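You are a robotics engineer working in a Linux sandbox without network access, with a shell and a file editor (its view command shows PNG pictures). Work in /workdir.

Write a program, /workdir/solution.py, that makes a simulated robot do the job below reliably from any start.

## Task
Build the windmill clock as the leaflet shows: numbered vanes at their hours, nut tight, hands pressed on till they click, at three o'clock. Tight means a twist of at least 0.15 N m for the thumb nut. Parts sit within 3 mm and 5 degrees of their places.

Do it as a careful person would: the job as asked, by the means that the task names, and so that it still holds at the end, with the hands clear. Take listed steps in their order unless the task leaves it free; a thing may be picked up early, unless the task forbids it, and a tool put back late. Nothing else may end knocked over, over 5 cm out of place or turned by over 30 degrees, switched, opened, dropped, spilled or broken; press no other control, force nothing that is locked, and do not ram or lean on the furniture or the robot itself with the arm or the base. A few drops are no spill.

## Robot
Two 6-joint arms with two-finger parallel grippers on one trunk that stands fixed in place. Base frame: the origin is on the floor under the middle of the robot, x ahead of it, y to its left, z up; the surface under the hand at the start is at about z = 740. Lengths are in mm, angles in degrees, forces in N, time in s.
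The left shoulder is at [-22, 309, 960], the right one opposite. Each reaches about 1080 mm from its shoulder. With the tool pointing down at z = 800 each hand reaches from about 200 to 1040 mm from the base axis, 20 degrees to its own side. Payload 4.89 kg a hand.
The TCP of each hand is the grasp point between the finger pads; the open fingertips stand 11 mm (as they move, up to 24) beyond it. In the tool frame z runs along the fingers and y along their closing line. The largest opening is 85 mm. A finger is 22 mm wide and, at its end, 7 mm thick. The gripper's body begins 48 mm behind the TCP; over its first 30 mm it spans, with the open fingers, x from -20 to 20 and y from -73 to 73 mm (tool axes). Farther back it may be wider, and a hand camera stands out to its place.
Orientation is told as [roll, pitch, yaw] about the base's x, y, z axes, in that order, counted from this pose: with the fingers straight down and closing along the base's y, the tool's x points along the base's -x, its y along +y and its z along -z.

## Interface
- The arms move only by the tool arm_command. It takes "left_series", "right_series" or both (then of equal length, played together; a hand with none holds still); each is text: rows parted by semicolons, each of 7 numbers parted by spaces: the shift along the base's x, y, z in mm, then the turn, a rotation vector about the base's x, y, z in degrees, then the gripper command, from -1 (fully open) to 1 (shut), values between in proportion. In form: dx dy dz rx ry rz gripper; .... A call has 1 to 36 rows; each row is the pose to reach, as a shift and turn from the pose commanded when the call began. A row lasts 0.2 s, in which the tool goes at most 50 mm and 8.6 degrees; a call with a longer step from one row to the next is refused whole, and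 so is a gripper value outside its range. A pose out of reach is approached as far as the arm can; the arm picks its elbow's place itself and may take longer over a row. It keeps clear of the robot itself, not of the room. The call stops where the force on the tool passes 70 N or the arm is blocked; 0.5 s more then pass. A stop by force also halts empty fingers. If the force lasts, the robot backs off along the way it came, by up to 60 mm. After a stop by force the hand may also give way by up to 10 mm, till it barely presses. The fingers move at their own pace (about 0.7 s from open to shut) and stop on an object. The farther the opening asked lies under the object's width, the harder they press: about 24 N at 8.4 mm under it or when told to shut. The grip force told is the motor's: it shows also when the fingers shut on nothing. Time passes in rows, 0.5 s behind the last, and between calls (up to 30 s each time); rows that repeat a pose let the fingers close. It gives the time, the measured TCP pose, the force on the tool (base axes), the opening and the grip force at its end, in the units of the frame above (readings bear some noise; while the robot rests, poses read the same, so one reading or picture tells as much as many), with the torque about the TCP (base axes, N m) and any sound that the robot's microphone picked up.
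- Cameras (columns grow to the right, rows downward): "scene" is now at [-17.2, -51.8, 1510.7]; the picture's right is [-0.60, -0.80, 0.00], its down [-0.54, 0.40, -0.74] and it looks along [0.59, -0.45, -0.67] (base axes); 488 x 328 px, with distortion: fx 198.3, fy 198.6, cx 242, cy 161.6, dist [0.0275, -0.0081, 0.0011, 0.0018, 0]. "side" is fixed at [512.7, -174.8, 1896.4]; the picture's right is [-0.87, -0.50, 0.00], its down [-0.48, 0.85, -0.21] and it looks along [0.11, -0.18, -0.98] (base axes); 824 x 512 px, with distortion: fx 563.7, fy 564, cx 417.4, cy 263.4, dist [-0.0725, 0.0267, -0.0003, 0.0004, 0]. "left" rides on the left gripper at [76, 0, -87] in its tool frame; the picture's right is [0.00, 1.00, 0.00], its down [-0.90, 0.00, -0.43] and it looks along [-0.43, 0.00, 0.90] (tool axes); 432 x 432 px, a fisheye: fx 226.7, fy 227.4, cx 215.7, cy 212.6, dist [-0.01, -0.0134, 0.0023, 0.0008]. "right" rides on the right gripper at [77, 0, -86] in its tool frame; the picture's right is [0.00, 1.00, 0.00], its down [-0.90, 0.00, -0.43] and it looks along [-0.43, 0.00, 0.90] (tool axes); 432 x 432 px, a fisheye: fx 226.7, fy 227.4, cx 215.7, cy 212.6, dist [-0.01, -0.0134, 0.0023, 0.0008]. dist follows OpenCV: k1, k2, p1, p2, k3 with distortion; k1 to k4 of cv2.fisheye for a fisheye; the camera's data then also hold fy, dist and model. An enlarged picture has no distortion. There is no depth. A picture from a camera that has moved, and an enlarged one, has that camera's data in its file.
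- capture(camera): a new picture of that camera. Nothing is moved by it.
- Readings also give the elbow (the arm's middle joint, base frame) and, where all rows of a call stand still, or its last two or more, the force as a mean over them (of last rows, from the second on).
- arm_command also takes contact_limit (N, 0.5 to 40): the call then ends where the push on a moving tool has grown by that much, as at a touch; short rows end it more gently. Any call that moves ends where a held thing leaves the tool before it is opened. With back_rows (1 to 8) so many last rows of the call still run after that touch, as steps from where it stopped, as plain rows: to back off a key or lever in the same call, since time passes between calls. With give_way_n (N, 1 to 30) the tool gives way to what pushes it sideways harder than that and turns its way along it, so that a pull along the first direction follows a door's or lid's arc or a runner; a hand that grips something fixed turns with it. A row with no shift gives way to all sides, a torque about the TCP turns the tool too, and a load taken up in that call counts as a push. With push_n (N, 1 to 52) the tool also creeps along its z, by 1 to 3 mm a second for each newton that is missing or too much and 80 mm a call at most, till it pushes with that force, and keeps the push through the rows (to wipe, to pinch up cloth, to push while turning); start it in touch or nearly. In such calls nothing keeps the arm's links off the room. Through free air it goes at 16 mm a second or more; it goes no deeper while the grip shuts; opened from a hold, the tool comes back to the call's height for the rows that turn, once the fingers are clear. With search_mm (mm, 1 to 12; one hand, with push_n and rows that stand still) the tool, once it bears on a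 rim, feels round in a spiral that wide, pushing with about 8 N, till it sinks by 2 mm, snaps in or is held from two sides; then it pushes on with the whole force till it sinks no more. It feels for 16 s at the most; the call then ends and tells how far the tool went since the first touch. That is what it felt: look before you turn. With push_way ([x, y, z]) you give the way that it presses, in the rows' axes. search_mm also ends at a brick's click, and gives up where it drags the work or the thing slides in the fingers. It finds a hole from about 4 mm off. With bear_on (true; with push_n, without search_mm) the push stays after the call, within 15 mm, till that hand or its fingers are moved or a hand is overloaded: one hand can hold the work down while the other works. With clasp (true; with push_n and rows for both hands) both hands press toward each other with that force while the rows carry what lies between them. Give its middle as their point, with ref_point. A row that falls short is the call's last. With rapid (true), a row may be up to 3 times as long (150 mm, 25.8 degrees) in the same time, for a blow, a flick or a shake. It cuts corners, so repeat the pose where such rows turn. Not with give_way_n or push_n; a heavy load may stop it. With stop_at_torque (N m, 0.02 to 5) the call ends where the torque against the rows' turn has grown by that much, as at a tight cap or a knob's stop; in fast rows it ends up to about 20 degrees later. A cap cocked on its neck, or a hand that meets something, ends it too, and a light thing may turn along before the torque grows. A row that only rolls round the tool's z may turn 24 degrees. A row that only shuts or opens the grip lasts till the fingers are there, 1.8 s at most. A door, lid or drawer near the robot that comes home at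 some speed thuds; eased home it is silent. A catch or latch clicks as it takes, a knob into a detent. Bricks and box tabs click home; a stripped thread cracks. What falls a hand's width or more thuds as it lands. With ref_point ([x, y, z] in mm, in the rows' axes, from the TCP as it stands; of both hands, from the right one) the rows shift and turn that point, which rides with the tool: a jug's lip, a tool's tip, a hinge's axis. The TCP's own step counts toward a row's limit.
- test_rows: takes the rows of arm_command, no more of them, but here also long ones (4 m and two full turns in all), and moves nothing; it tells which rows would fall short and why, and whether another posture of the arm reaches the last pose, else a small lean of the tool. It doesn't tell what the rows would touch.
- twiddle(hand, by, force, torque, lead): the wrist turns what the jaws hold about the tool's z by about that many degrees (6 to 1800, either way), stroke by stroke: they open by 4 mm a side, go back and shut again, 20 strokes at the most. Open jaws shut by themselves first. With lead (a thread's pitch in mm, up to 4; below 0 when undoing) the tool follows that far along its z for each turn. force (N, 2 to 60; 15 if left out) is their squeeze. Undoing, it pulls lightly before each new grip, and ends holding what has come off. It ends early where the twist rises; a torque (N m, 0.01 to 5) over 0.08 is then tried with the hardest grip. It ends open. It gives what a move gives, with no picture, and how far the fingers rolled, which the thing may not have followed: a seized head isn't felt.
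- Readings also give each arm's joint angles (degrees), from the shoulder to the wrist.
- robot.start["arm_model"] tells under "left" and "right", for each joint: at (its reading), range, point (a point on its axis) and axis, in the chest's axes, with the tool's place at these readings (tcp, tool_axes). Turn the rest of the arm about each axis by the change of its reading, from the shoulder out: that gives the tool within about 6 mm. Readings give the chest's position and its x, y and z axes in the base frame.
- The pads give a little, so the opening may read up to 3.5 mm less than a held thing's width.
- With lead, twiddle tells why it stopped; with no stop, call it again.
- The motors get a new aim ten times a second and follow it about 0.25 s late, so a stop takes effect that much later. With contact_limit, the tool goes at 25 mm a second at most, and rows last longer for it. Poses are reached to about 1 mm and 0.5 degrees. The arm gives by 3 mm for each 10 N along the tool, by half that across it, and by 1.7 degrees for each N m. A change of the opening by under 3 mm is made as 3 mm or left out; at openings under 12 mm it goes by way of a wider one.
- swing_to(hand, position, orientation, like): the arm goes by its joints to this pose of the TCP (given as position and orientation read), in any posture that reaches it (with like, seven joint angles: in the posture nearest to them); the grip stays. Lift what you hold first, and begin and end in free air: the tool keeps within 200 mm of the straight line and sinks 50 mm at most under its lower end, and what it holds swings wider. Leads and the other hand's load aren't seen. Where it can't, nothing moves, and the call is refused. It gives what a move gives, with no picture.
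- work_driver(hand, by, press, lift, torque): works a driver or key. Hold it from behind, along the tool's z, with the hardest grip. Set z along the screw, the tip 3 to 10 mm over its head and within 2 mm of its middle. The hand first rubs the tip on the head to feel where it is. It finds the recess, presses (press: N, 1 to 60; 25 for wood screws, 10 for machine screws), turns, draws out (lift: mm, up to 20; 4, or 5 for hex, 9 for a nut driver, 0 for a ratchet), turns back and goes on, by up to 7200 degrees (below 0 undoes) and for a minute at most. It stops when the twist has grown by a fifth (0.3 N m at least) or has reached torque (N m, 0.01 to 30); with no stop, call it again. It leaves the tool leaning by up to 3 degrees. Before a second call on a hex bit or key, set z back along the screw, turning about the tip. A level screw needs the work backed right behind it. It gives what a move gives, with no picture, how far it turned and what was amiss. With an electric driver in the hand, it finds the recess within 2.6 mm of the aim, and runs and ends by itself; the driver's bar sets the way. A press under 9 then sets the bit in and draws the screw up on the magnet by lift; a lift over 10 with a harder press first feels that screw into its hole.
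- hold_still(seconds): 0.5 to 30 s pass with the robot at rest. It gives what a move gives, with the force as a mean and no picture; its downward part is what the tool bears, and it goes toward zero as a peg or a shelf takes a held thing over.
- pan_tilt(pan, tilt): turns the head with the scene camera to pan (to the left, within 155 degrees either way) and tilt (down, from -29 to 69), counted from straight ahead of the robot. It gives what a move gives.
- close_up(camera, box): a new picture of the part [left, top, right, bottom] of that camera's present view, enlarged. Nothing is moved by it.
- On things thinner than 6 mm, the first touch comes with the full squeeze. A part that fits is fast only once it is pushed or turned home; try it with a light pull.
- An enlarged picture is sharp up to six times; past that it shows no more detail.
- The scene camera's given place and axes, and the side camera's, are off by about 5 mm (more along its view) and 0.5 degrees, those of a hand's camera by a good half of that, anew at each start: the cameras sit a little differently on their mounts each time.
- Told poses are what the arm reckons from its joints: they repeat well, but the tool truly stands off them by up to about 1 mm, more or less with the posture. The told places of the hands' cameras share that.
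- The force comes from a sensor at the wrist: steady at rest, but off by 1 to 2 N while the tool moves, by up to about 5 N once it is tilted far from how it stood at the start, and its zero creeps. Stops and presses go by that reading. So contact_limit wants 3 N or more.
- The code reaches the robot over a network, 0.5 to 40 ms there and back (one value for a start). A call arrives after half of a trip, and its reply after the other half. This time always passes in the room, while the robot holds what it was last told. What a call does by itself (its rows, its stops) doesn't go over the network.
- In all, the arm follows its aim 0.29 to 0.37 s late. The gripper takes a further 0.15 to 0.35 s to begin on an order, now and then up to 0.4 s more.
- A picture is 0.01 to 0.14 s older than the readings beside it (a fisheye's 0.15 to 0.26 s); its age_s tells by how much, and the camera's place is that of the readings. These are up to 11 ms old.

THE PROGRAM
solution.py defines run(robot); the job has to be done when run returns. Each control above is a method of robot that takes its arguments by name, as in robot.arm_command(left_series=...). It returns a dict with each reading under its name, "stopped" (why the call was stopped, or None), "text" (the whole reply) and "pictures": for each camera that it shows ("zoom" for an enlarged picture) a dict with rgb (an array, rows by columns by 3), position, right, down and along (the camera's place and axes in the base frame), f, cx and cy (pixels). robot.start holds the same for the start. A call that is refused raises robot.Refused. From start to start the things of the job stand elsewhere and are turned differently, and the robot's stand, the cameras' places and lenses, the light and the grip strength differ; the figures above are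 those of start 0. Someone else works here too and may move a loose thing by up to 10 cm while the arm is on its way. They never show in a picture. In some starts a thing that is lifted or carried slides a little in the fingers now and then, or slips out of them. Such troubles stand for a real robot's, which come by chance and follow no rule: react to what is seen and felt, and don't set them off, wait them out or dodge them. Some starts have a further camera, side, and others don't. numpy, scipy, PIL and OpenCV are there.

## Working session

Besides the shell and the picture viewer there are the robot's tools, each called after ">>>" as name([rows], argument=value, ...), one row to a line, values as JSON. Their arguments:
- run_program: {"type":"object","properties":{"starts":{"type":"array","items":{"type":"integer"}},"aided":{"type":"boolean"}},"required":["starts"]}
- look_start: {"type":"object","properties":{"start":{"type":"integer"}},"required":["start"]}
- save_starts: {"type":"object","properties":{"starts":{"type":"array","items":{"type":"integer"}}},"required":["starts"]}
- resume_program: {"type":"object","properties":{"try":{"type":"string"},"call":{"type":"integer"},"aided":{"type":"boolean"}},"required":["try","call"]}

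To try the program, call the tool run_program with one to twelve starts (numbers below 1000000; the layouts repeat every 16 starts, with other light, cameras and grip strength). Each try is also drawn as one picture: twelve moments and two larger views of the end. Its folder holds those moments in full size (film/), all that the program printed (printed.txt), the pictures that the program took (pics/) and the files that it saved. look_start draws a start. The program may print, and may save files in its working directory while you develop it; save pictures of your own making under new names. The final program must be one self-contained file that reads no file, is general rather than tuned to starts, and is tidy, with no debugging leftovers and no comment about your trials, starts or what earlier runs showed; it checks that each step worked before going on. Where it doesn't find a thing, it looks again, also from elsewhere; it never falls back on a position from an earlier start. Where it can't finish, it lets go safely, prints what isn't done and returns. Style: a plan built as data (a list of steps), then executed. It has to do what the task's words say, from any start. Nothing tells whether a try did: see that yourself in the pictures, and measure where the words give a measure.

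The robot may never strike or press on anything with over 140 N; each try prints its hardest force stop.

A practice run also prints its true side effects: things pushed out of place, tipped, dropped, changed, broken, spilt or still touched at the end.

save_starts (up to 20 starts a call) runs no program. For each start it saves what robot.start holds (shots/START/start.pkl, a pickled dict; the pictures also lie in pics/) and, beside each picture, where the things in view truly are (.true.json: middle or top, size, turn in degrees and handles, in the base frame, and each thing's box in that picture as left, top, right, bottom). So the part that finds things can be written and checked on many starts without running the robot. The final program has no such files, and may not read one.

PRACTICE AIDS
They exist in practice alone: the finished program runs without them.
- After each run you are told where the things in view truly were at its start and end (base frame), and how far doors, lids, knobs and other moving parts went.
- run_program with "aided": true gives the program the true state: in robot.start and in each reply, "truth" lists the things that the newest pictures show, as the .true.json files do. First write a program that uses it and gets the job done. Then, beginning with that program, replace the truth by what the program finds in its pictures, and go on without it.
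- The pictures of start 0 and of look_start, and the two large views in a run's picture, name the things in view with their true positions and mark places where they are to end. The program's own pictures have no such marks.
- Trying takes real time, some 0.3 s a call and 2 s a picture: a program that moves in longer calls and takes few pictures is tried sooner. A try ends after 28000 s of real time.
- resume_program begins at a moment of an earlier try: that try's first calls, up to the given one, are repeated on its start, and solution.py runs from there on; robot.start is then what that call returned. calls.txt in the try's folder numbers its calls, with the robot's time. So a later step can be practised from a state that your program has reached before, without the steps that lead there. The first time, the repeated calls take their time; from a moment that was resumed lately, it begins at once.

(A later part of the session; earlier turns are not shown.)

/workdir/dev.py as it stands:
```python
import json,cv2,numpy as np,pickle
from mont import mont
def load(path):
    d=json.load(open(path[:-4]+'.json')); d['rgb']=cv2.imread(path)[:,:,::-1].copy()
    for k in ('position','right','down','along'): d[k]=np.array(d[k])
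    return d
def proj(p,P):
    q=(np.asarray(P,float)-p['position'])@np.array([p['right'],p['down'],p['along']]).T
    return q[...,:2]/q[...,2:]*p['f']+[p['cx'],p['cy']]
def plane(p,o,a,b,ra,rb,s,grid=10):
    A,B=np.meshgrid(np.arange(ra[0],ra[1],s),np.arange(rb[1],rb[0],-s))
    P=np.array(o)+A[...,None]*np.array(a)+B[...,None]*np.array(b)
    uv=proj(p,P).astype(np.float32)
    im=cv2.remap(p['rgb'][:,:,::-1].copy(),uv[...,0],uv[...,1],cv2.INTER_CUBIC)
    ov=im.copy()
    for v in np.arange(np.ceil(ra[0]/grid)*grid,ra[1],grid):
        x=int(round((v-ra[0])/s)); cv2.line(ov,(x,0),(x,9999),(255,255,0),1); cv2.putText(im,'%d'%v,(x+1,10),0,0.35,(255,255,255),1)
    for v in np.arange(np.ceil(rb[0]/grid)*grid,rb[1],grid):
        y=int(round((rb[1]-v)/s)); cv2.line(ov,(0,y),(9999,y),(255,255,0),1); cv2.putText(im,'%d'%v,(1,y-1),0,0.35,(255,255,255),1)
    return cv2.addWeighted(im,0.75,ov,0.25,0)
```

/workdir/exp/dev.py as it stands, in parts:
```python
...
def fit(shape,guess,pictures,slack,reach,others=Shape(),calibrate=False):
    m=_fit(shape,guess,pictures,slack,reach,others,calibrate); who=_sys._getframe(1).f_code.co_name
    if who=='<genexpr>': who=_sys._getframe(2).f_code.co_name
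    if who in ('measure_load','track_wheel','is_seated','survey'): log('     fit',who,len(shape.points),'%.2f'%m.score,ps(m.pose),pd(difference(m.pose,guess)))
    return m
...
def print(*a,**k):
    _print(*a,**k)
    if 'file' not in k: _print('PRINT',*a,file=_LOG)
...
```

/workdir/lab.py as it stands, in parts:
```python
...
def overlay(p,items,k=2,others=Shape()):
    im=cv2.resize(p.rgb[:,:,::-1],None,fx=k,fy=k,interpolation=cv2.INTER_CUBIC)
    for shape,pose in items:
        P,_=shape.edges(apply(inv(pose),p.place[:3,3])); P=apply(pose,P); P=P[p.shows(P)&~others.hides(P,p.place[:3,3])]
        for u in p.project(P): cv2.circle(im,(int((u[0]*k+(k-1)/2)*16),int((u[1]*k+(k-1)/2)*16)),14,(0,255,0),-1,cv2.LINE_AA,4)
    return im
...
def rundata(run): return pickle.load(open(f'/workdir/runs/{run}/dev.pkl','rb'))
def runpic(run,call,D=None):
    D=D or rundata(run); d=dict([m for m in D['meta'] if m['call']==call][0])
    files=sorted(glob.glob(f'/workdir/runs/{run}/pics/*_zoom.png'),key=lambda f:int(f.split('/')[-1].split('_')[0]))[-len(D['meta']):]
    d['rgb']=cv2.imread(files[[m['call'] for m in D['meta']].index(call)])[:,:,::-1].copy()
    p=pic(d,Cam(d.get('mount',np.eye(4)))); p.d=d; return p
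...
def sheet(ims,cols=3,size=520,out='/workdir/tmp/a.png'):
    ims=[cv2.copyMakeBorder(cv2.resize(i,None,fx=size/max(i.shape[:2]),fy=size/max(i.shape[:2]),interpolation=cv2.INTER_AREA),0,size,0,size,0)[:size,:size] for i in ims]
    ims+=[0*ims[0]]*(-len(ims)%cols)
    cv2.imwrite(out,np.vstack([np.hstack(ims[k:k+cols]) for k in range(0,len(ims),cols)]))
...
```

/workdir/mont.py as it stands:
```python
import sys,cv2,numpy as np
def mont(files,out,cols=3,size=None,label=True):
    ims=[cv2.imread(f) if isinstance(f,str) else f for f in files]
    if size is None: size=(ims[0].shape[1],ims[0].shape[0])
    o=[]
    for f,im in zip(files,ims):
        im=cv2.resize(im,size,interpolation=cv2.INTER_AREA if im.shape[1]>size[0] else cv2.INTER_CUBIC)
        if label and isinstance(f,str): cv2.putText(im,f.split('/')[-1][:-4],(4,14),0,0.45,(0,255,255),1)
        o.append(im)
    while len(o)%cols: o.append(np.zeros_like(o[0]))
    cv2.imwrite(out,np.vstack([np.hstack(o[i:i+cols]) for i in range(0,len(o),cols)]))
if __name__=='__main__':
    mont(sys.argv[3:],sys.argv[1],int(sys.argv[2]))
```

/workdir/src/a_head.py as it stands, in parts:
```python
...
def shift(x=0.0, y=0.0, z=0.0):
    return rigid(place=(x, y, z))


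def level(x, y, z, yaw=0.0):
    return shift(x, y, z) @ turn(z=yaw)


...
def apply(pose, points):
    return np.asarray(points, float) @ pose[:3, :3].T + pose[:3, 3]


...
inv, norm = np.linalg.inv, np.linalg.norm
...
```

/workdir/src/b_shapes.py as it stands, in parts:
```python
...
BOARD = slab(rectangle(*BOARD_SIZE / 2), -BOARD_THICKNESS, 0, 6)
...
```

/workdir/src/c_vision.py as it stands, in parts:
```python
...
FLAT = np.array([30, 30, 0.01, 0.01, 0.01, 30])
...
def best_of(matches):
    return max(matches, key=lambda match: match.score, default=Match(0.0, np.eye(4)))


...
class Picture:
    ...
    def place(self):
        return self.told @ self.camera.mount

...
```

View /workdir/tmp/a.png

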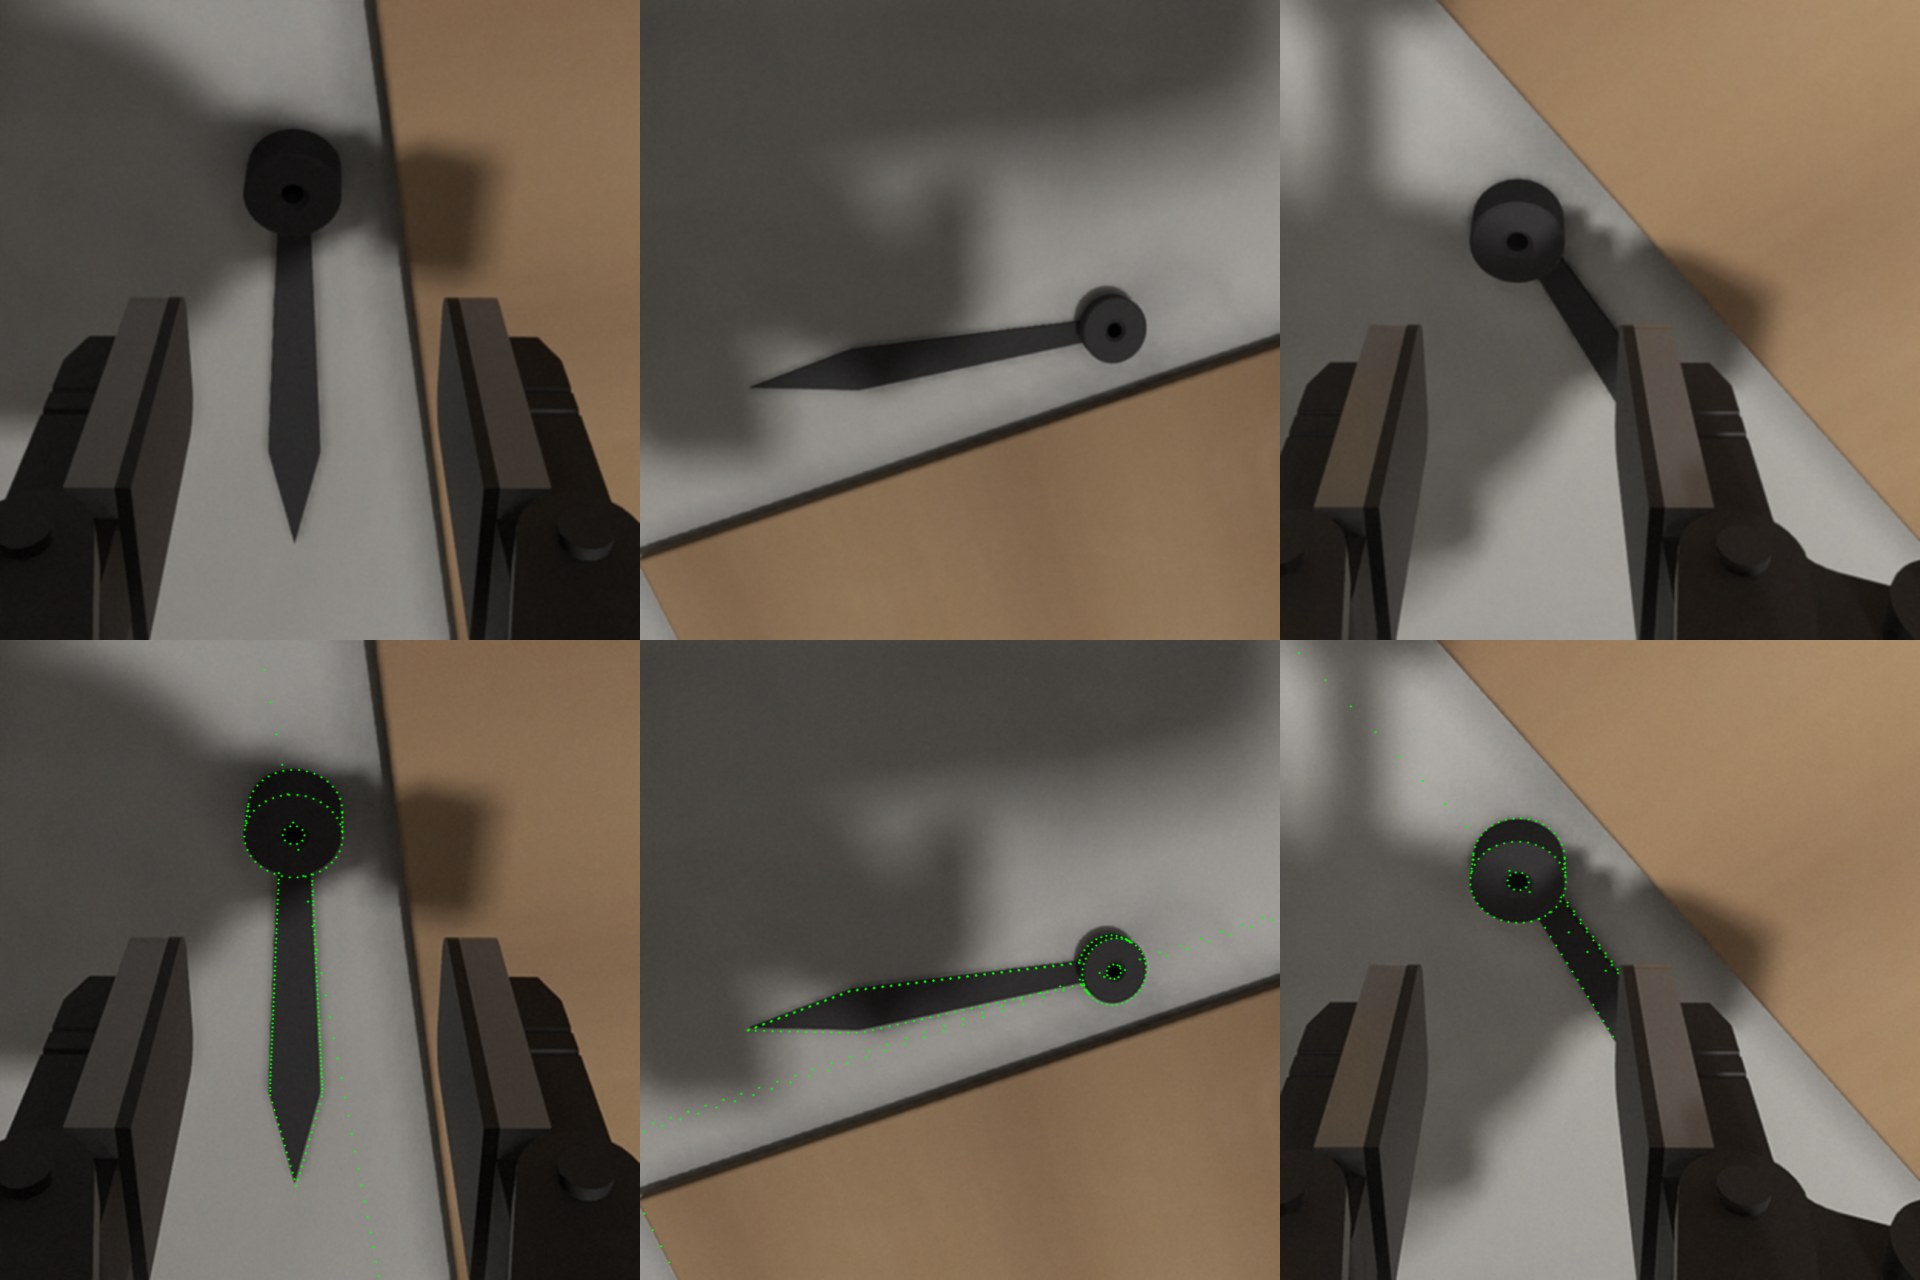

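```bash
cd /workdir && for r in 139 128 134 130 132 143 137 131; do echo $r; grep -E "fit survey|== calibrate" runs/044_start$r/log.txt | cut -c1-140; done; python3 - <<'EOF'
from lab import *
R='044_start139'; D=rundata(R); ims=[]
cs=[m['call'] for m in D['meta'] if m['tag'].startswith('survey')][:8]; print(cs)
for c in cs:
    p=runpic(R,c,D); ims.append(overlay(p,[(BOARD,level(784.1,-33.2,749.3,-0.1))]))
sheet(ims,4,480)
EOF
```

```text
139
  == calibrate ('[784.4 -14.7 749.2 | yaw 0.2 lean 0.0]', '(1.8 -3.1 1.0 -0.1 0.3 -0.3)') cpu 3.7
     fit survey 834 0.66 [783.2 -38.7 749.2 | yaw 0.2 lean 0.0] (5.7 -3.7 -0.0 0.0 0.0 0.8)
  == calibrate ('[785.1 -15.4 749.3 | yaw -0.1 lean 0.0]', '(-5.2 1.4 0.7 0.4 -0.1 0.1)') cpu 3.6
     fit survey 834 0.59 [784.1 -33.2 749.3 | yaw -0.1 lean 0.0] (0.9 5.5 -0.0 -0.0 0.0 -0.3)
     fit survey 834 0.66 [783.9 -30.8 749.3 | yaw 0.2 lean 0.0] (-0.2 2.4 -0.0 0.0 0.0 0.3)
     fit survey 834 0.61 [783.5 -36.9 749.3 | yaw 0.2 lean 0.0] (-0.6 -3.7 -0.0 0.0 0.0 0.3)
128
  == calibrate ('[650.7 -459.2 749.9 | yaw -44.9 lean 0.0]', '(0.4 2.8 1.7 -0.1 -0.1 0.0)') cpu 3.6
     fit survey 834 0.87 [651.4 -459.1 749.9 | yaw -44.9 lean 0.0] (3.1 -5.9 -0.0 0.0 -0.0 -0.0)
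     fit survey 834 0.82 [651.2 -459.3 749.9 | yaw -45.0 lean 0.0] (-0.2 -0.2 -0.0 -0.0 0.0 -0.0)
     fit survey 834 0.86 [651.6 -458.8 749.9 | yaw -45.0 lean 0.0] (0.4 0.5 -0.0 0.0 -0.0 -0.0)
     fit survey 834 0.90 [651.3 -459.6 749.9 | yaw -45.0 lean 0.0] (0.2 -0.3 -0.0 -0.0 0.0 -0.0)
     fit survey 834 0.89 [651.4 -459.4 749.9 | yaw -45.0 lean 0.0] (0.0 0.1 -0.0 -0.0 0.0 -0.0)
  == calibrate ('[650.9 -461.1 749.0 | yaw -44.7 lean 0.0]', '(-1.1 -1.0 2.0 0.2 -0.3 -0.2)') cpu 7.0
134
  == calibrate ('[834.2 -15.2 750.2 | yaw -0.1 lean 0.0]', '(3.0 -1.1 3.3 0.2 -0.1 0.2)') cpu 3.5
     fit survey 834 0.83 [835.3 -14.9 750.2 | yaw -0.1 lean 0.0] (1.8 7.2 -0.0 0.0 0.0 -0.5)
  == calibrate ('[835.8 -14.9 748.7 | yaw -0.1 lean 0.0]', '(2.6 1.6 -0.9 -0.2 -0.2 0.0)') cpu 3.2
     fit survey 834 0.84 [836.1 -15.5 748.7 | yaw -0.0 lean 0.0] (0.8 -0.5 -0.0 -0.0 0.0 0.1)
     fit survey 834 0.87 [835.1 -15.6 748.7 | yaw -0.1 lean 0.0] (-1.0 -0.1 0.0 -0.0 -0.0 -0.1)
130
  == calibrate ('[784.5 36.4 748.8 | yaw 0.1 lean 0.0]', '(1.5 -6.4 -5.6 -0.3 -0.4 -0.1)') cpu 3.6
     fit survey 834 0.85 [784.2 36.9 748.8 | yaw 0.1 lean 0.0] (8.6 2.4 -0.0 0.0 0.0 0.5)
  == calibrate ('[784.2 35.2 749.1 | yaw 0.3 lean 0.0]', '(0.1 -2.0 -3.7 0.3 0.0 -0.0)') cpu 3.2
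     fit survey 834 0.85 [785.4 35.5 749.1 | yaw 0.3 lean 0.0] (1.3 -1.5 -0.0 -0.0 0.0 0.2)
     fit survey 834 0.85 [784.5 37.6 749.1 | yaw 0.1 lean 0.0] (-0.9 2.1 -0.0 0.0 0.0 -0.2)
132
  == calibrate ('[784.1 33.9 748.4 | yaw -0.3 lean 0.0]', '(2.3 -0.2 0.1 -0.2 -0.1 0.1)') cpu 3.5
     fit survey 834 0.64 [785.7 44.4 748.4 | yaw -0.4 lean 0.0] (-6.6 -2.5 -0.0 0.0 0.0 -0.3)
  == calibrate ('[785.4 34.8 749.2 | yaw -0.1 lean 0.0]', '(-0.1 -1.2 -2.1 0.3 -0.0 -0.1)') cpu 3.2
     fit survey 834 0.81 [785.6 34.2 749.2 | yaw -0.1 lean 0.0] (-0.2 -10.2 -0.0 -0.0 0.0 0.3)
143
  == calibrate ('[835.2 -16.3 749.9 | yaw -0.0 lean 0.0]', '(1.6 -0.8 -2.1 0.1 -0.4 0.0)') cpu 3.6
     fit survey 834 0.86 [835.4 -15.6 749.9 | yaw -0.0 lean 0.0] (1.1 -3.4 -0.0 0.0 0.0 0.1)
  == calibrate ('[835.0 -13.8 748.2 | yaw 0.3 lean 0.0]', '(-2.6 -2.2 8.8 -0.5 -0.3 -0.0)') cpu 3.4
     fit survey 834 0.79 [835.7 -13.5 748.2 | yaw 0.3 lean 0.0] (0.3 2.1 -0.0 -0.0 0.0 0.3)
     fit survey 834 0.81 [835.2 -14.3 748.2 | yaw 0.3 lean 0.0] (-0.5 -0.8 -0.0 -0.0 0.0 -0.0)
     fit survey 834 0.89 [835.0 -16.2 748.2 | yaw -0.0 lean 0.0] (-0.8 -2.7 0.0 -0.0 -0.0 -0.3)
137
  == calibrate ('[835.9 34.6 749.1 | yaw -0.3 lean 0.0]', '(0.9 -1.8 0.9 -0.2 -0.4 0.3)') cpu 3.7
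     fit survey 834 0.75 [837.5 33.3 749.1 | yaw -0.3 lean 0.0] (-2.6 5.8 -0.0 0.0 0.0 -0.2)
  == calibrate ('[834.1 35.6 748.4 | yaw 0.0 lean 0.0]', '(0.1 0.6 6.1 -0.4 0.2 0.2)') cpu 3.4
     fit survey 834 0.80 [834.3 34.8 748.4 | yaw 0.0 lean 0.0] (-3.2 1.5 -0.0 -0.0 0.0 0.4)
     fit survey 834 0.79 [837.0 33.3 748.4 | yaw -0.3 lean 0.0] (2.7 -1.5 -0.0 -0.0 0.0 -0.3)
131
  == calibrate ('[835.6 -14.9 748.9 | yaw -0.0 lean 0.0]', '(1.1 -2.0 -3.9 -0.1 -0.1 -0.1)') cpu 3.5
     fit survey 834 0.80 [835.4 -14.6 748.9 | yaw 0.0 lean 0.0] (1.3 -4.4 -0.0 0.0 0.0 0.2)
  == calibrate ('[834.7 -14.6 749.5 | yaw 0.2 lean 0.0]', '(-1.1 -0.5 -0.9 -0.1 -0.2 0.0)') cpu 3.3
     fit survey 834 0.78 [835.7 -14.8 749.5 | yaw 0.2 lean 0.0] (0.3 -0.2 -0.0 -0.0 0.0 0.2)
     fit survey 834 0.72 [835.1 -17.0 749.5 | yaw 0.0 lean 0.0] (-0.7 -2.3 -0.0 0.0 0.0 -0.2)
     fit survey 834 0.73 [835.2 -14.1 749.5 | yaw 0.0 lean 0.0] (-0.6 0.7 -0.0 0.0 0.0 -0.2)
     fit survey 834 0.73 [835.3 -14.6 749.5 | yaw 0.0 lean 0.0] (-0.5 0.1 -0.0 0.0 0.0 -0.2)
     fit survey 834 0.86 [835.5 -14.7 749.5 | yaw 0.2 lean 0.0] (0.2 -0.1 -0.0 -0.0 0.0 0.1)
     fit survey 834 0.76 [834.3 -13.3 749.5 | yaw 0.2 lean 0.0] (-1.2 1.4 -0.0 -0.0 0.0 0.0)
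     fit survey 834 0.76 [836.1 -17.2 749.5 | yaw -0.0 lean 0.0] (0.7 -2.5 -0.0 0.0 0.0 -0.2)
     fit survey 834 0.84 [835.6 -14.3 749.4 | yaw 0.2 lean 0.0] (-0.5 2.9 -0.0 -0.0 0.0 0.3)
     fit survey 834 0.56 [834.8 -9.9 749.4 | yaw 0.1 lean 0.0] (-0.9 4.3 -0.0 0.0 0.0 -0.1)
     fit survey 834 0.72 [835.3 -13.6 749.4 | yaw 0.0 lean 0.0] (-0.4 0.7 -0.0 0.0 0.0 -0.2)
     fit survey 834 0.77 [835.5 -14.7 749.4 | yaw 0.0 lean 0.0] (-0.2 -0.4 -0.0 0.0 0.0 -0.2)
     fit survey 834 0.87 [835.5 -14.5 749.4 | yaw 0.2 lean 0.0] (0.0 0.1 -0.0 -0.0 0.0 0.1)
     fit survey 834 0.77 [834.5 -13.3 749.4 | yaw 0.2 lean 0.0] (-1.0 1.2 -0.0 -0.0 0.0 0.0)
     fit survey 834 0.77 [835.6 -17.3 749.4 | yaw -0.0 lean 0.0] (0.1 -2.8 -0.0 0.0 0.0 -0.2)
     fit survey 834 0.86 [835.6 -14.5 749.4 | yaw 0.2 lean 0.0] (0.0 2.8 -0.0 -0.0 0.0 0.2)
     fit survey 834 0.58 [834.9 -10.3 749.4 | yaw 0.1 lean 0.0] (-0.7 4.2 -0.0 0.0 0.0 -0.1)
     fit survey 834 0.76 [834.5 -15.6 749.4 | yaw 0.2 lean 0.0] (-1.1 -1.1 -0.0 -0.0 0.0 0.0)
     fit survey 834 0.79 [835.4 -14.7 749.4 | yaw 0.0 lean 0.0] (-0.2 -0.2 -0.0 0.0 0.0 -0.2)
[25, 26, 27, 28, 51, 52, 53, 54]
```

View /workdir/tmp/a.png

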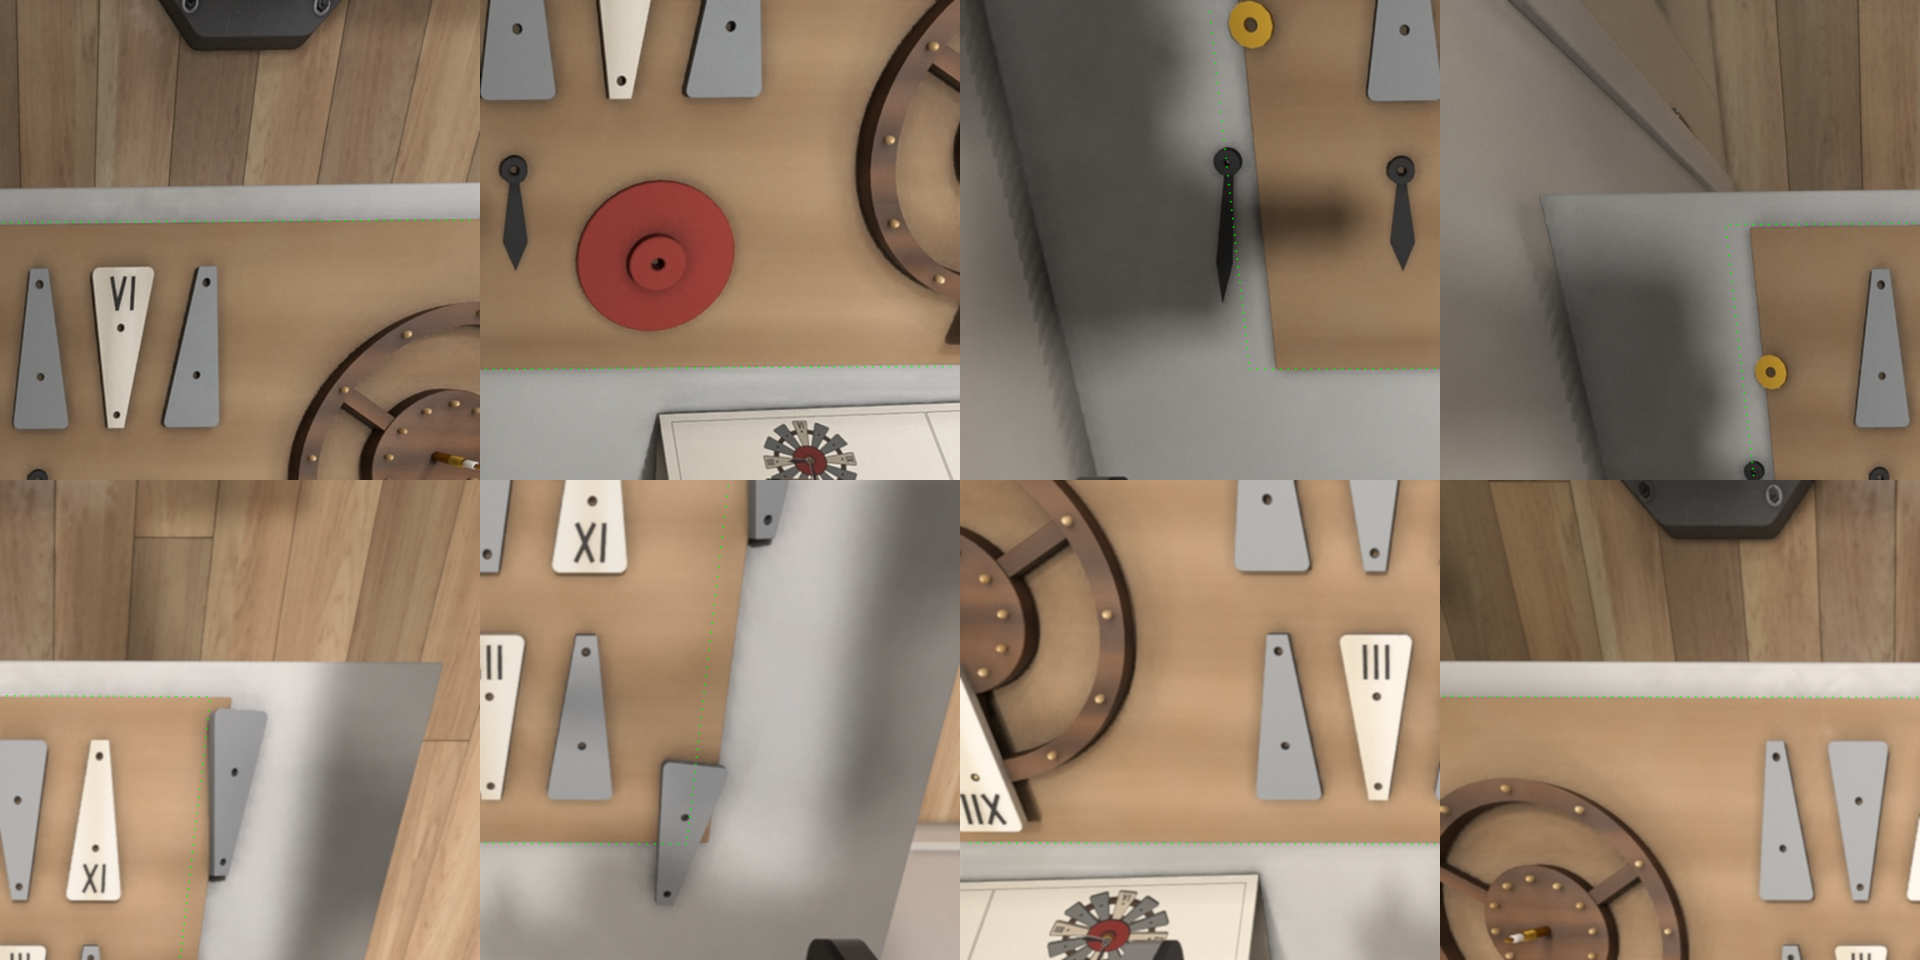

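```bash
cd /workdir && cat > tmp/q9.py <<'EOF'
from lab import *
import os
for R in sorted(os.listdir('runs')):
    if not R.startswith(('044','039')): continue
    D=rundata(R); cs=[m for m in D['meta'] if m['tag'].startswith('survey')]
    out=[]
    for k in range(0,min(len(cs),80),4):
        tiles=[runpic(R,m['call'],D) for m in cs[k:k+4]]; b=cs[k]['board']
        ms=[fit(BOARD,b@shift(y=y),tiles,FLAT,15) for y in (0,-20,20,-40,40)]
        m=best_of(ms); second=max([x.score for x in ms if norm((x.pose-m.pose)[:3,3])>4],default=0)
        c=apply(inv(b),np.mean([t.place[:3,3] for t in tiles],0))
        loc=(inv(D['states'][min(k_ for k_ in D['states'] if k_>0)]['wheel'])@m.pose)
        out.append('%d:%.2f/%.2f(%.0f,%.0f)'%(c[1],m.score,second,*loc[:2,3]))
    print(R,*out)
EOF
python3 < tmp/q9.py
```

```text
039_start103 -330:0.79/0.69(1,1) 330:0.85/0.62(0,-0)
039_start104 -330:0.82/0.62(1,-0) 341:0.86/0.66(-1,-0)
039_start106 -328:0.78/0.60(3,-1) 258:0.78/0.63(-2,-1)
039_start107 -328:0.84/0.67(-1,-0) 327:0.79/0.65(-1,-1) -191:0.81/0.66(-1,0) 184:0.84/0.73(-1,-3) 347:0.91/0.68(-1,-2)
039_start108 -327:0.85/0.67(-1,1) 332:0.81/0.59(0,1)
039_start109 -344:0.84/0.64(0,-1) 335:0.83/0.72(-2,-0)
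039_start112 -330:0.82/0.64(1,0) 257:0.81/0.65(-1,-1) 278:0.80/0.67(-1,-1) 278:0.90/0.63(-0,-3) -329:0.80/0.62(1,-2) 258:0.86/0.64(-0,-3) 0:0.80/0.80(1,-4) -368:0.83/0.51(1,-3) 226:0.65/0.45(-1,-3) -221:0.84/0.84(1,-45) 77:0.85/0.85(-0,33) -330:0.76/0.57(1,-2) 257:0.88/0.65(-0,-3) 0:0.86/0.86(0,-5) -367:0.82/0.50(1,-3) 226:0.71/0.50(-1,-3) -221:0.80/0.79(0,-45) -177:0.82/0.68(1,-2) -330:0.82/0.64(1,-2) 258:0.89/0.67(-0,-2)
039_start117 -342:0.83/0.62(-1,-0) 331:0.91/0.67(0,-0)
039_start17 -328:0.82/0.65(-0,-1) 329:0.76/0.63(0,-1) 358:0.78/0.62(0,-1) -146:0.75/0.63(-2,-1) -213:0.76/0.56(-1,-1)
039_start30 -338:0.87/0.67(-0,-2) 338:0.80/0.69(1,0) -235:0.81/0.67(-0,-2) -205:0.84/0.65(-0,-2) 222:0.80/0.63(1,1)
044_start128 -330:0.87/0.69(0,1) 257:0.82/0.65(0,0) -216:0.86/0.69(0,1) 276:0.90/0.72(1,0) 276:0.89/0.71(1,0)
044_start130 -328:0.85/0.66(0,2) 329:0.85/0.61(1,0) -277:0.85/0.67(0,2)
044_start131 -328:0.80/0.62(1,0) 293:0.78/0.60(1,-0) -37:0.72/0.70(0,-2) -155:0.73/0.62(0,1) -328:0.73/0.53(1,-0) 293:0.86/0.56(1,-0) 40:0.76/0.75(-0,1) -509:0.76/0.33(1,-3) 370:0.84/0.46(1,0) -249:0.58/0.58(0,-18) -97:0.72/0.69(1,1) -328:0.77/0.56(1,-0) 293:0.87/0.57(1,0) 40:0.77/0.76(-0,1) -508:0.77/0.34(1,-3) 369:0.86/0.47(1,0) -250:0.60/0.60(0,-37) 110:0.76/0.74(-0,-1) -328:0.79/0.59(1,-0)
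044_start132 -327:0.79/0.64(0,-1) 330:0.81/0.62(0,-1)
044_start134 -326:0.83/0.60(-1,0) 298:0.84/0.62(0,-1) -343:0.87/0.64(-1,-1)
044_start137 -341:0.75/0.56(3,-2) 296:0.80/0.62(0,-1) -240:0.79/0.67(3,-2)
044_start139 -327:0.85/0.66(-2,1) 325:0.74/0.61(-1,-1) -228:0.83/0.66(-1,2) -349:0.87/0.61(-2,1)
044_start143 -327:0.86/0.67(0,-2) 293:0.79/0.60(1,0) 172:0.81/0.71(0,-0) -336:0.89/0.67(-0,-2)
```

```bash
cd /workdir && sed -n '/^STEP 17/,/^STEP 18/p' runs/044_start128/log.txt | grep -v "^     fit" | grep -v "view<" | sed 's/np.float64//g' | cut -c1-200 | tail -42;  sed -n '/^STEP 19/,/^STEP 20/p' runs/044_start128/log.txt  | sed 's/np.float64//g' | cut -c1-200 | head -50
```

```text
#421 t732/1537 arm_ r set_opening<wring  (651.8 -460.3 820.3) (-0.1 0.0 138.4) w 26.0 F (0.3 0.1 0.4) Mz 0.01  
#422 t733/1543 arm_ r wring<tighten_nut  (651.8 -460.4 820.2) (-0.1 0.0 138.4) w 26.0 F (-0.1 2.2 9.5) Mz 0.0  
#423 t738/1571 arm_ r run_down<wring {'stop_at_torque': 0.15} (652.2 -460.7 819.0) (-0.1 -0.4 -7.8) w 26.0 F (2.7 0.8 8.8) Mz 0.04  
#424 t742/1599 arm_ r run_down<wring {'stop_at_torque': 0.15} (651.8 -460.8 818.5) (0.2 -0.1 -154.0) w 26.0 F (-1.3 1.1 9.5) Mz 0.04  
#425 t743/1605 arm_ r run_down<wring {'stop_at_torque': 0.15} (651.8 -460.7 818.5) (0.2 -0.1 -161.7) w 26.0 F (-1.5 1.1 9.8) Mz 0.03  
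#426 t745/1615 arm_ r wring<tighten_nut  (651.7 -460.8 818.5) (0.2 -0.1 -161.7) w 26.0 F (-0.1 -0.5 0.2) Mz 0.02  
#427 t747/1620 arm_ r set_opening<wring  (651.7 -461.0 819.5) (0.2 -0.1 -161.7) w 38.4 F (-0.2 -0.3 -1.2) Mz 0.0  
#428 t752/1625 arm_ r wring<tighten_nut  (651.7 -461.0 819.6) (0.1 -0.1 -15.7) w 38.4 F (-0.7 -0.2 -0.1) Mz 0.02  
#429 t756/1629 arm_ r wring<tighten_nut  (651.6 -460.8 820.0) (0.1 -0.1 130.6) w 38.4 F (0.2 0.0 0.1) Mz 0.01  
#430 t758/1630 arm_ r wring<tighten_nut  (651.7 -460.8 820.0) (0.1 -0.1 138.1) w 38.4 F (-0.2 -0.2 -0.2) Mz 0.02  
#431 t759/1634 arm_ r set_opening<wring  (651.6 -460.6 820.2) (0.1 -0.1 138.1) w 26.0 F (0.1 -0.1 0.3) Mz 0.01  
#432 t761/1641 arm_ r wring<tighten_nut  (651.6 -460.6 820.2) (0.1 0.0 138.1) w 26.0 F (-2.2 0.2 9.5) Mz 0.02  
#433 t764/1656 arm_ r run_down<wring {'stop_at_torque': 0.15} (652.0 -460.9 819.3) (-0.2 0.0 50.9) w 26.0 F (-0.2 -0.8 1.3) Mz -0.13  STOP stopped in row 13 (right hand): the torque grew by the amount
#434 t765/1659 arm_ r wring<tighten_nut  (651.9 -461.0 821.3) (-0.2 -0.1 51.9) w 26.0 F (0.2 -0.3 -5.7) Mz 0.01  
#435 t766/1662 arm_ r set_opening<wring  (651.9 -461.1 821.6) (-0.2 -0.1 51.9) w 38.4 F (-0.2 -0.3 -1.5) Mz 0.01  
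#436 t770/1665 arm_ r wring<tighten_nut  (651.8 -460.8 820.8) (-0.1 0.0 139.0) w 38.4 F (0.3 -0.2 0.3) Mz 0.03  
#437 t771/1668 arm_ r set_opening<wring  (651.8 -460.8 820.9) (-0.1 0.0 139.0) w 26.5 F (0.0 -0.1 0.4) Mz 0.03  
#438 t772/1673 arm_ r wring<tighten_nut  (651.8 -460.8 820.8) (-0.1 0.1 139.1) w 26.5 F (-2.6 0.3 11.9) Mz 0.1  
#439 t774/1678 arm_ r nip_up<wring  (651.9 -460.9 820.7) (-0.1 -0.3 136.5) w 26.5 F (-3.2 0.0 12.1) Mz 0.2  
#440 t775/1682 arm_ r nip_up<wring  (652.0 -460.9 820.5) (-0.1 -0.2 133.4) w 26.5 F (-3.2 0.1 11.9) Mz 0.22  
#441 t776/1686 arm_ r nip_up<wring  (652.0 -460.9 820.4) (0.0 -0.1 130.6) w 26.5 F (-2.6 0.1 9.8) Mz 0.26  
#442 t777/1690 arm_ r nip_up<wring  (652.1 -460.9 820.3) (0.0 0.0 127.5) w 26.5 F (-2.2 0.1 9.8) Mz 0.28  
#443 t778/1694 arm_ r nip_up<wring  (652.1 -460.9 819.8) (-0.1 0.2 124.4) w 26.9 F (0.4 -1.7 8.4) Mz 0.23  
#444 t779/1698 arm_ r nip_up<wring  (652.2 -461.0 819.4) (-0.1 0.0 121.6) w 26.9 F (-0.2 -1.1 8.0) Mz 0.2  
#445 t780/1702 arm_ r nip_up<wring  (652.3 -461.1 819.0) (0.0 0.0 118.2) w 26.9 F (-1.5 -0.3 6.8) Mz 0.15  
#446 t781/1706 arm_ r nip_up<wring  (652.2 -460.6 818.6) (-0.2 0.2 115.3) w 26.9 F (0.8 -0.9 6.0) Mz 0.16  
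#447 t782/1710 arm_ r nip_up<wring  (652.4 -460.8 818.3) (0.0 -0.3 112.4) w 26.9 F (-1.3 -0.7 6.5) Mz 0.13  
#448 t784/1719 arm_ r nip_up<wring  (652.2 -460.6 818.2) (-0.1 -0.1 109.4) w 26.9 F (1.4 -1.2 4.7) Mz 0.12  
#449 t785/1728 arm_ r nip_up<wring  (652.3 -460.8 818.2) (-0.1 0.0 106.4) w 26.5 F (-0.4 -0.9 5.3) Mz 0.05  
#450 t786/1739 arm_ r nip_up<wring  (652.3 -460.7 818.2) (-0.1 0.1 103.5) w 26.5 F (1.4 -1.4 5.2) Mz 0.11  
#451 t787/1749 arm_ r nip_up<wring  (652.3 -460.4 818.2) (-0.1 -0.1 100.5) w 26.0 F (-0.9 0.5 5.5) Mz 0.24  
#452 t788/1759 arm_ r nip_up<wring  (652.3 -460.8 818.2) (-0.1 0.0 97.7) w 26.5 F (2.1 0.9 4.8) Mz 0.3  
#453 t789/1768 arm_ r nip_up<wring  (652.1 -460.9 818.2) (-0.1 0.1 94.5) w 26.5 F (1.9 -1.9 4.8) Mz 0.34  
#454 t790/1776 arm_ r nip_up<wring  (652.1 -460.5 818.2) (-0.1 -0.1 91.7) w 26.9 F (-0.3 0.8 5.4) Mz 0.27  
  == nip_up 0.19999999999999998 cpu 0.1
#455 t792/1788 arm_ r wring<tighten_nut  (652.0 -460.7 820.2) (0.0 -0.1 91.2) w 26.9 F (0.0 0.2 -0.1) Mz -0.01  
#456 t794/1792 arm_ r set_opening<wring  (652.0 -460.7 820.3) (0.0 -0.1 91.2) w 37.5 F (-0.1 -0.3 -0.6) Mz 0.03  
#457 t796/1793 arm_ r tighten_nut<perform  (651.6 -460.8 855.8) (0.0 -0.1 91.2) w 37.5 F (-0.1 -0.4 -0.1) Mz 0.01  
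#458 t797/1794 hold r look_at_seat<tighten_nut {'seconds': 0.5} (651.7 -460.7 855.7) (0.0 -0.1 91.2) w 37.5 F (-0.1 -0.3 -0.1) Mz 0.01  
#459 pic right look_at_seat<tighten_nut
PRINT The nut is tight: it bore 0.20 N m.
STEP 18 press hand (hour hand at 3) call 459
STEP 19 press hand (minute hand at 12) call 494
  == choose (('minute hand', 12), '[401.0 -791.6 749.9 | yaw -177.8 lean 0.0]', 'right', '[0.0 -0.0 25.5 | yaw -0.0 lean 0.0]', 0.0, 18, 34, np.True_) cpu 0.0
#495 t848/1897 arm_ r approach<take  (401.0 -792.1 820.4) (0.1 -0.4 3.4) w 34.5 F (0.4 -0.2 1.6) Mz 0.04  
#497 pic right examine<approach
  == examine ('minute hand', '[400.8 -791.8 749.0 | yaw -177.2 lean 0.0]', (0.88), '(-0.2 -0.2 -0.9 0.0 -0.0 0.6)') cpu 0.0
#498 t850/1900 arm_ r take<bring  (401.1 -791.8 798.4) (0.1 -0.4 3.9) w 34.5 F (0.3 -0.6 1.3) Mz 0.02  
#499 t852/1901 arm_ r take<bring {'contact_limit': 7} (401.2 -792.3 774.5) (0.1 -0.4 3.9) w 34.5 F (-0.1 -0.4 1.1) Mz 0.03  
#500 t853/1904 arm_ r set_opening<take  (401.2 -792.3 774.5) (0.1 -0.4 3.9) w 17.9 F (-0.2 -0.3 1.3) Mz 0.02  
#501 t858/1910 arm_ r carry<bring  (652.5 -460.4 857.0) (-0.2 -0.7 135.5) w 17.9 F (-0.3 -0.7 0.7) Mz 0.02  
#503 pic right measure_load<measure_both
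     fit measure_load 264 0.25 [651.1 -460.9 831.5 | yaw -47.1 lean 0.4] (-1.2 0.1 0.0 -0.0 0.0 -1.4)
PRINT press hand (minute hand at 12): the minute hand is not seen in the fingers
  == free_spot [488.5 -551.1 749.1 | yaw 135.0 lean 0.0] cpu 0.3
#504 t865/1919 arm_ r carry<set_down  (517.0 -535.9 812.3) (-0.1 -0.6 -11.7) w 17.9 F (0.2 0.1 0.5) Mz 0.0  
#505 t866/1922 arm_ r carry<set_down  (489.1 -551.8 792.1) (0.1 -0.7 -42.7) w 17.9 F (-0.5 -0.2 1.0) Mz 0.02  
#506 t869/1927 arm_ r set_down<free_hand {'contact_limit': 4} (488.7 -551.9 774.3) (0.1 -0.7 -42.7) w 17.9 F (0.3 -0.3 1.5) Mz 0.02  STOP stopped in row 9 (right hand): the force on the tool changed b
#507 t870/1929 arm_ r set_opening<let_go  (488.6 -551.9 774.3) (0.1 -0.7 -42.7) w 26.9 F (-0.2 -0.1 1.0) Mz 0.01  
#508 t872/1931 arm_ r let_go<set_down  (488.2 -551.2 819.5) (0.1 -0.7 -42.7) w 26.9 F (0.2 -0.1 0.2) Mz -0.01  
#509 t874/1933 arm_ r view<find_wheel  (678.0 -485.6 959.3) (0.1 -0.7 -42.7) w 26.9 F (-0.6 -0.5 0.2) Mz 0.02  
#511 pic right find_wheel<recover
  == find_wheel [652.7 -461.0 749.1 | yaw -46.6 lean 0.0] cpu 2.4
STEP 19 press hand (minute hand at 12) call 511
  == choose (('minute hand', 12), '[488.5 -551.1 749.1 | yaw 135.0 lean 0.0]', 'right', '[0.0 -0.0 25.5 | yaw -0.0 lean 0.0]', 0.0, 18, 34, np.True_) cpu 0.0
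#512 t880/1940 arm_ r approach<take  (488.8 -551.4 819.5) (-0.2 -0.6 -43.6) w 34.0 F (-0.5 0.1 1.0) Mz 0.01  
#514 pic right examine<approach
  == examine ('minute hand', '[488.4 -551.6 749.0 | yaw 132.4 lean 0.0]', (0.92), '(-0.1 -0.4 -0.0 -0.0 -0.0 -2.6)') cpu 0.0
  == choose (('minute hand', 12), '[488.4 -551.6 749.0 | yaw 132.4 lean 0.0]', 'right', '[0.0 -0.0 25.5 | yaw -0.0 lean 0.0]', 0.0, 18, 34, np.True_) cpu 0.0
#515 t883/1943 arm_ r approach<take  (488.6 -550.9 819.5) (-0.1 -0.5 -46.4) w 34.0 F (-0.3 0.1 1.1) Mz 0.0  
#517 pic right examine<approach
  == examine ('minute hand', '[488.6 -551.5 749.0 | yaw 132.4 lean 0.0]', (0.92), '(0.3 0.1 -0.0 -0.0 0.0 0.0)') cpu 0.0
#518 t885/1946 arm_ r take<bring  (488.7 -551.3 798.8) (-0.1 -0.5 -46.4) w 34.0 F (-0.3 -0.2 0.9) Mz 0.02  
#519 t887/1947 arm_ r take<bring {'contact_limit': 7} (488.8 -551.2 774.8) (-0.1 -0.5 -46.4) w 34.0 F (-0.1 0.2 1.5) Mz 0.01  
#520 t888/1949 arm_ r set_opening<take  (488.8 -551.2 774.8) (-0.1 -0.5 -46.4) w 17.9 F (-0.1 0.1 1.4) Mz 0.01  
#521 t893/1956 arm_ r carry<bring  (618.6 -480.0 859.2) (0.3 -0.7 97.5) w 17.9 F (-0.7 0.1 0.4) Mz 0.0  
#522 t895/1959 arm_ r carry<bring  (653.0 -461.6 856.9) (-0.3 -1.1 135.6) w 17.9 F (-0.5 0.0 0.4) Mz 0.03  
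#524 pic right measure_load<measure_both
     fit measure_load 264 0.75 [651.8 -460.4 831.1 | yaw -45.4 lean 0.6] (-1.2 0.7 0.0 -0.0 -0.0 0.1)
     fit track_wheel 5247 0.74 [652.1 -460.7 749.1 | yaw -46.5 lean 0.0] (-0.6 0.2 0.0 -0.0 0.0 0.0)
#525 t899/1966 arm_ r settle<press_hand {'contact_limit': 9} (653.5 -461.9 843.7) (-0.3 -1.1 135.6) w 17.9 F (-3.4 1.9 7.1) Mz 0.01  
  == settle 0.9 cpu 0.0
#527 pic right measure_load<measure_both
     fit measure_load 264 0.78 [652.3 -460.7 817.9 | yaw -45.4 lean 0.6] (0.0 -0.1 0.0 -0.0 -0.0 0.0)
     fit track_wheel 5247 0.75 [652.5 -461.2 749.1 | yaw -46.5 lean 0.0] (0.4 -0.5 0.0 -0.0 0.0 0.0)
#528 t902/1974 arm_ r point<press_hand  (653.5 -461.9 843.7) (-0.3 -1.0 134.7) w 17.9 F (-1.8 0.6 5.9) Mz 0.01  
#530 pic right measure_load<measure_both
     fit measure_load 264 0.76 [652.3 -460.7 817.9 | yaw -46.4 lean 0.5] (-0.1 0.0 0.0 -0.0 -0.0 -0.0)
     fit track_wheel 5247 0.74 [652.5 -461.2 749.1 | yaw -46.5 lean 0.0] (0.0 0.0 0.0 -0.0 -0.0 -0.0)
  == point (-0.2 0.5 0.9 0.5 0.2 0.1) cpu 0.9
#531 t904/1984 arm_ r push_home<press_hand  (653.5 -461.9 843.6) (-0.3 -1.0 134.7) w 17.9 F (-3.2 0.9 10.3) Mz 0.01  
#532 t905/1987 arm_ r push_home<press_hand  (653.6 -461.9 843.5) (-0.4 -0.9 134.7) w 17.9 F (-4.1 0.9 14.3) Mz 0.01  
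```

```bash
cd /workdir && ls && ls src && wc -l src/*.py && cat mk.sh && cat tmp/ed.py
```

```text
__pycache__
dev.py
exp
lab.py
meas.py
meas2.py
mk.sh
mont.py
pics
runs
shots
show.py
solution.py
src
start0
tmp
a_head.py
b_shapes.py
c_vision.py
d_arm.py
e_scene.py
f_planner.py
g_job.py
   99 src/a_head.py
  280 src/b_shapes.py
  226 src/c_vision.py
  148 src/d_arm.py
  349 src/e_scene.py
  252 src/f_planner.py
  429 src/g_job.py
 1783 total
#!/bin/bash
# mk.sh            -> final solution ; mk.sh dev 'python lines' [file] -> with harness
cd /workdir
cat src/[a-g]_*.py > solution.py
if [ "$1" = dev ]; then cat exp/dev.py >> solution.py; [ -n "$3" ] && cat "$3" >> solution.py; echo "$2" >> solution.py; fi
python3 -m py_compile solution.py && wc -l solution.py
def sub(f,a,b,n=1):
    s=open(f).read(); assert s.count(a)>=1,(f,a); open(f,'w').write(s.replace(a,b) if n==0 else s.replace(a,b,n))
def between(f,a,b,new):
    s=open(f).read(); i=s.index(a); j=s.index(b,i); open(f,'w').write(s[:i]+new+s[j:])
A,B,C,D,E,F,G=['/workdir/src/'+n+'.py' for n in ('a_head','b_shapes','c_vision','d_arm','e_scene','f_planner','g_job')]
```

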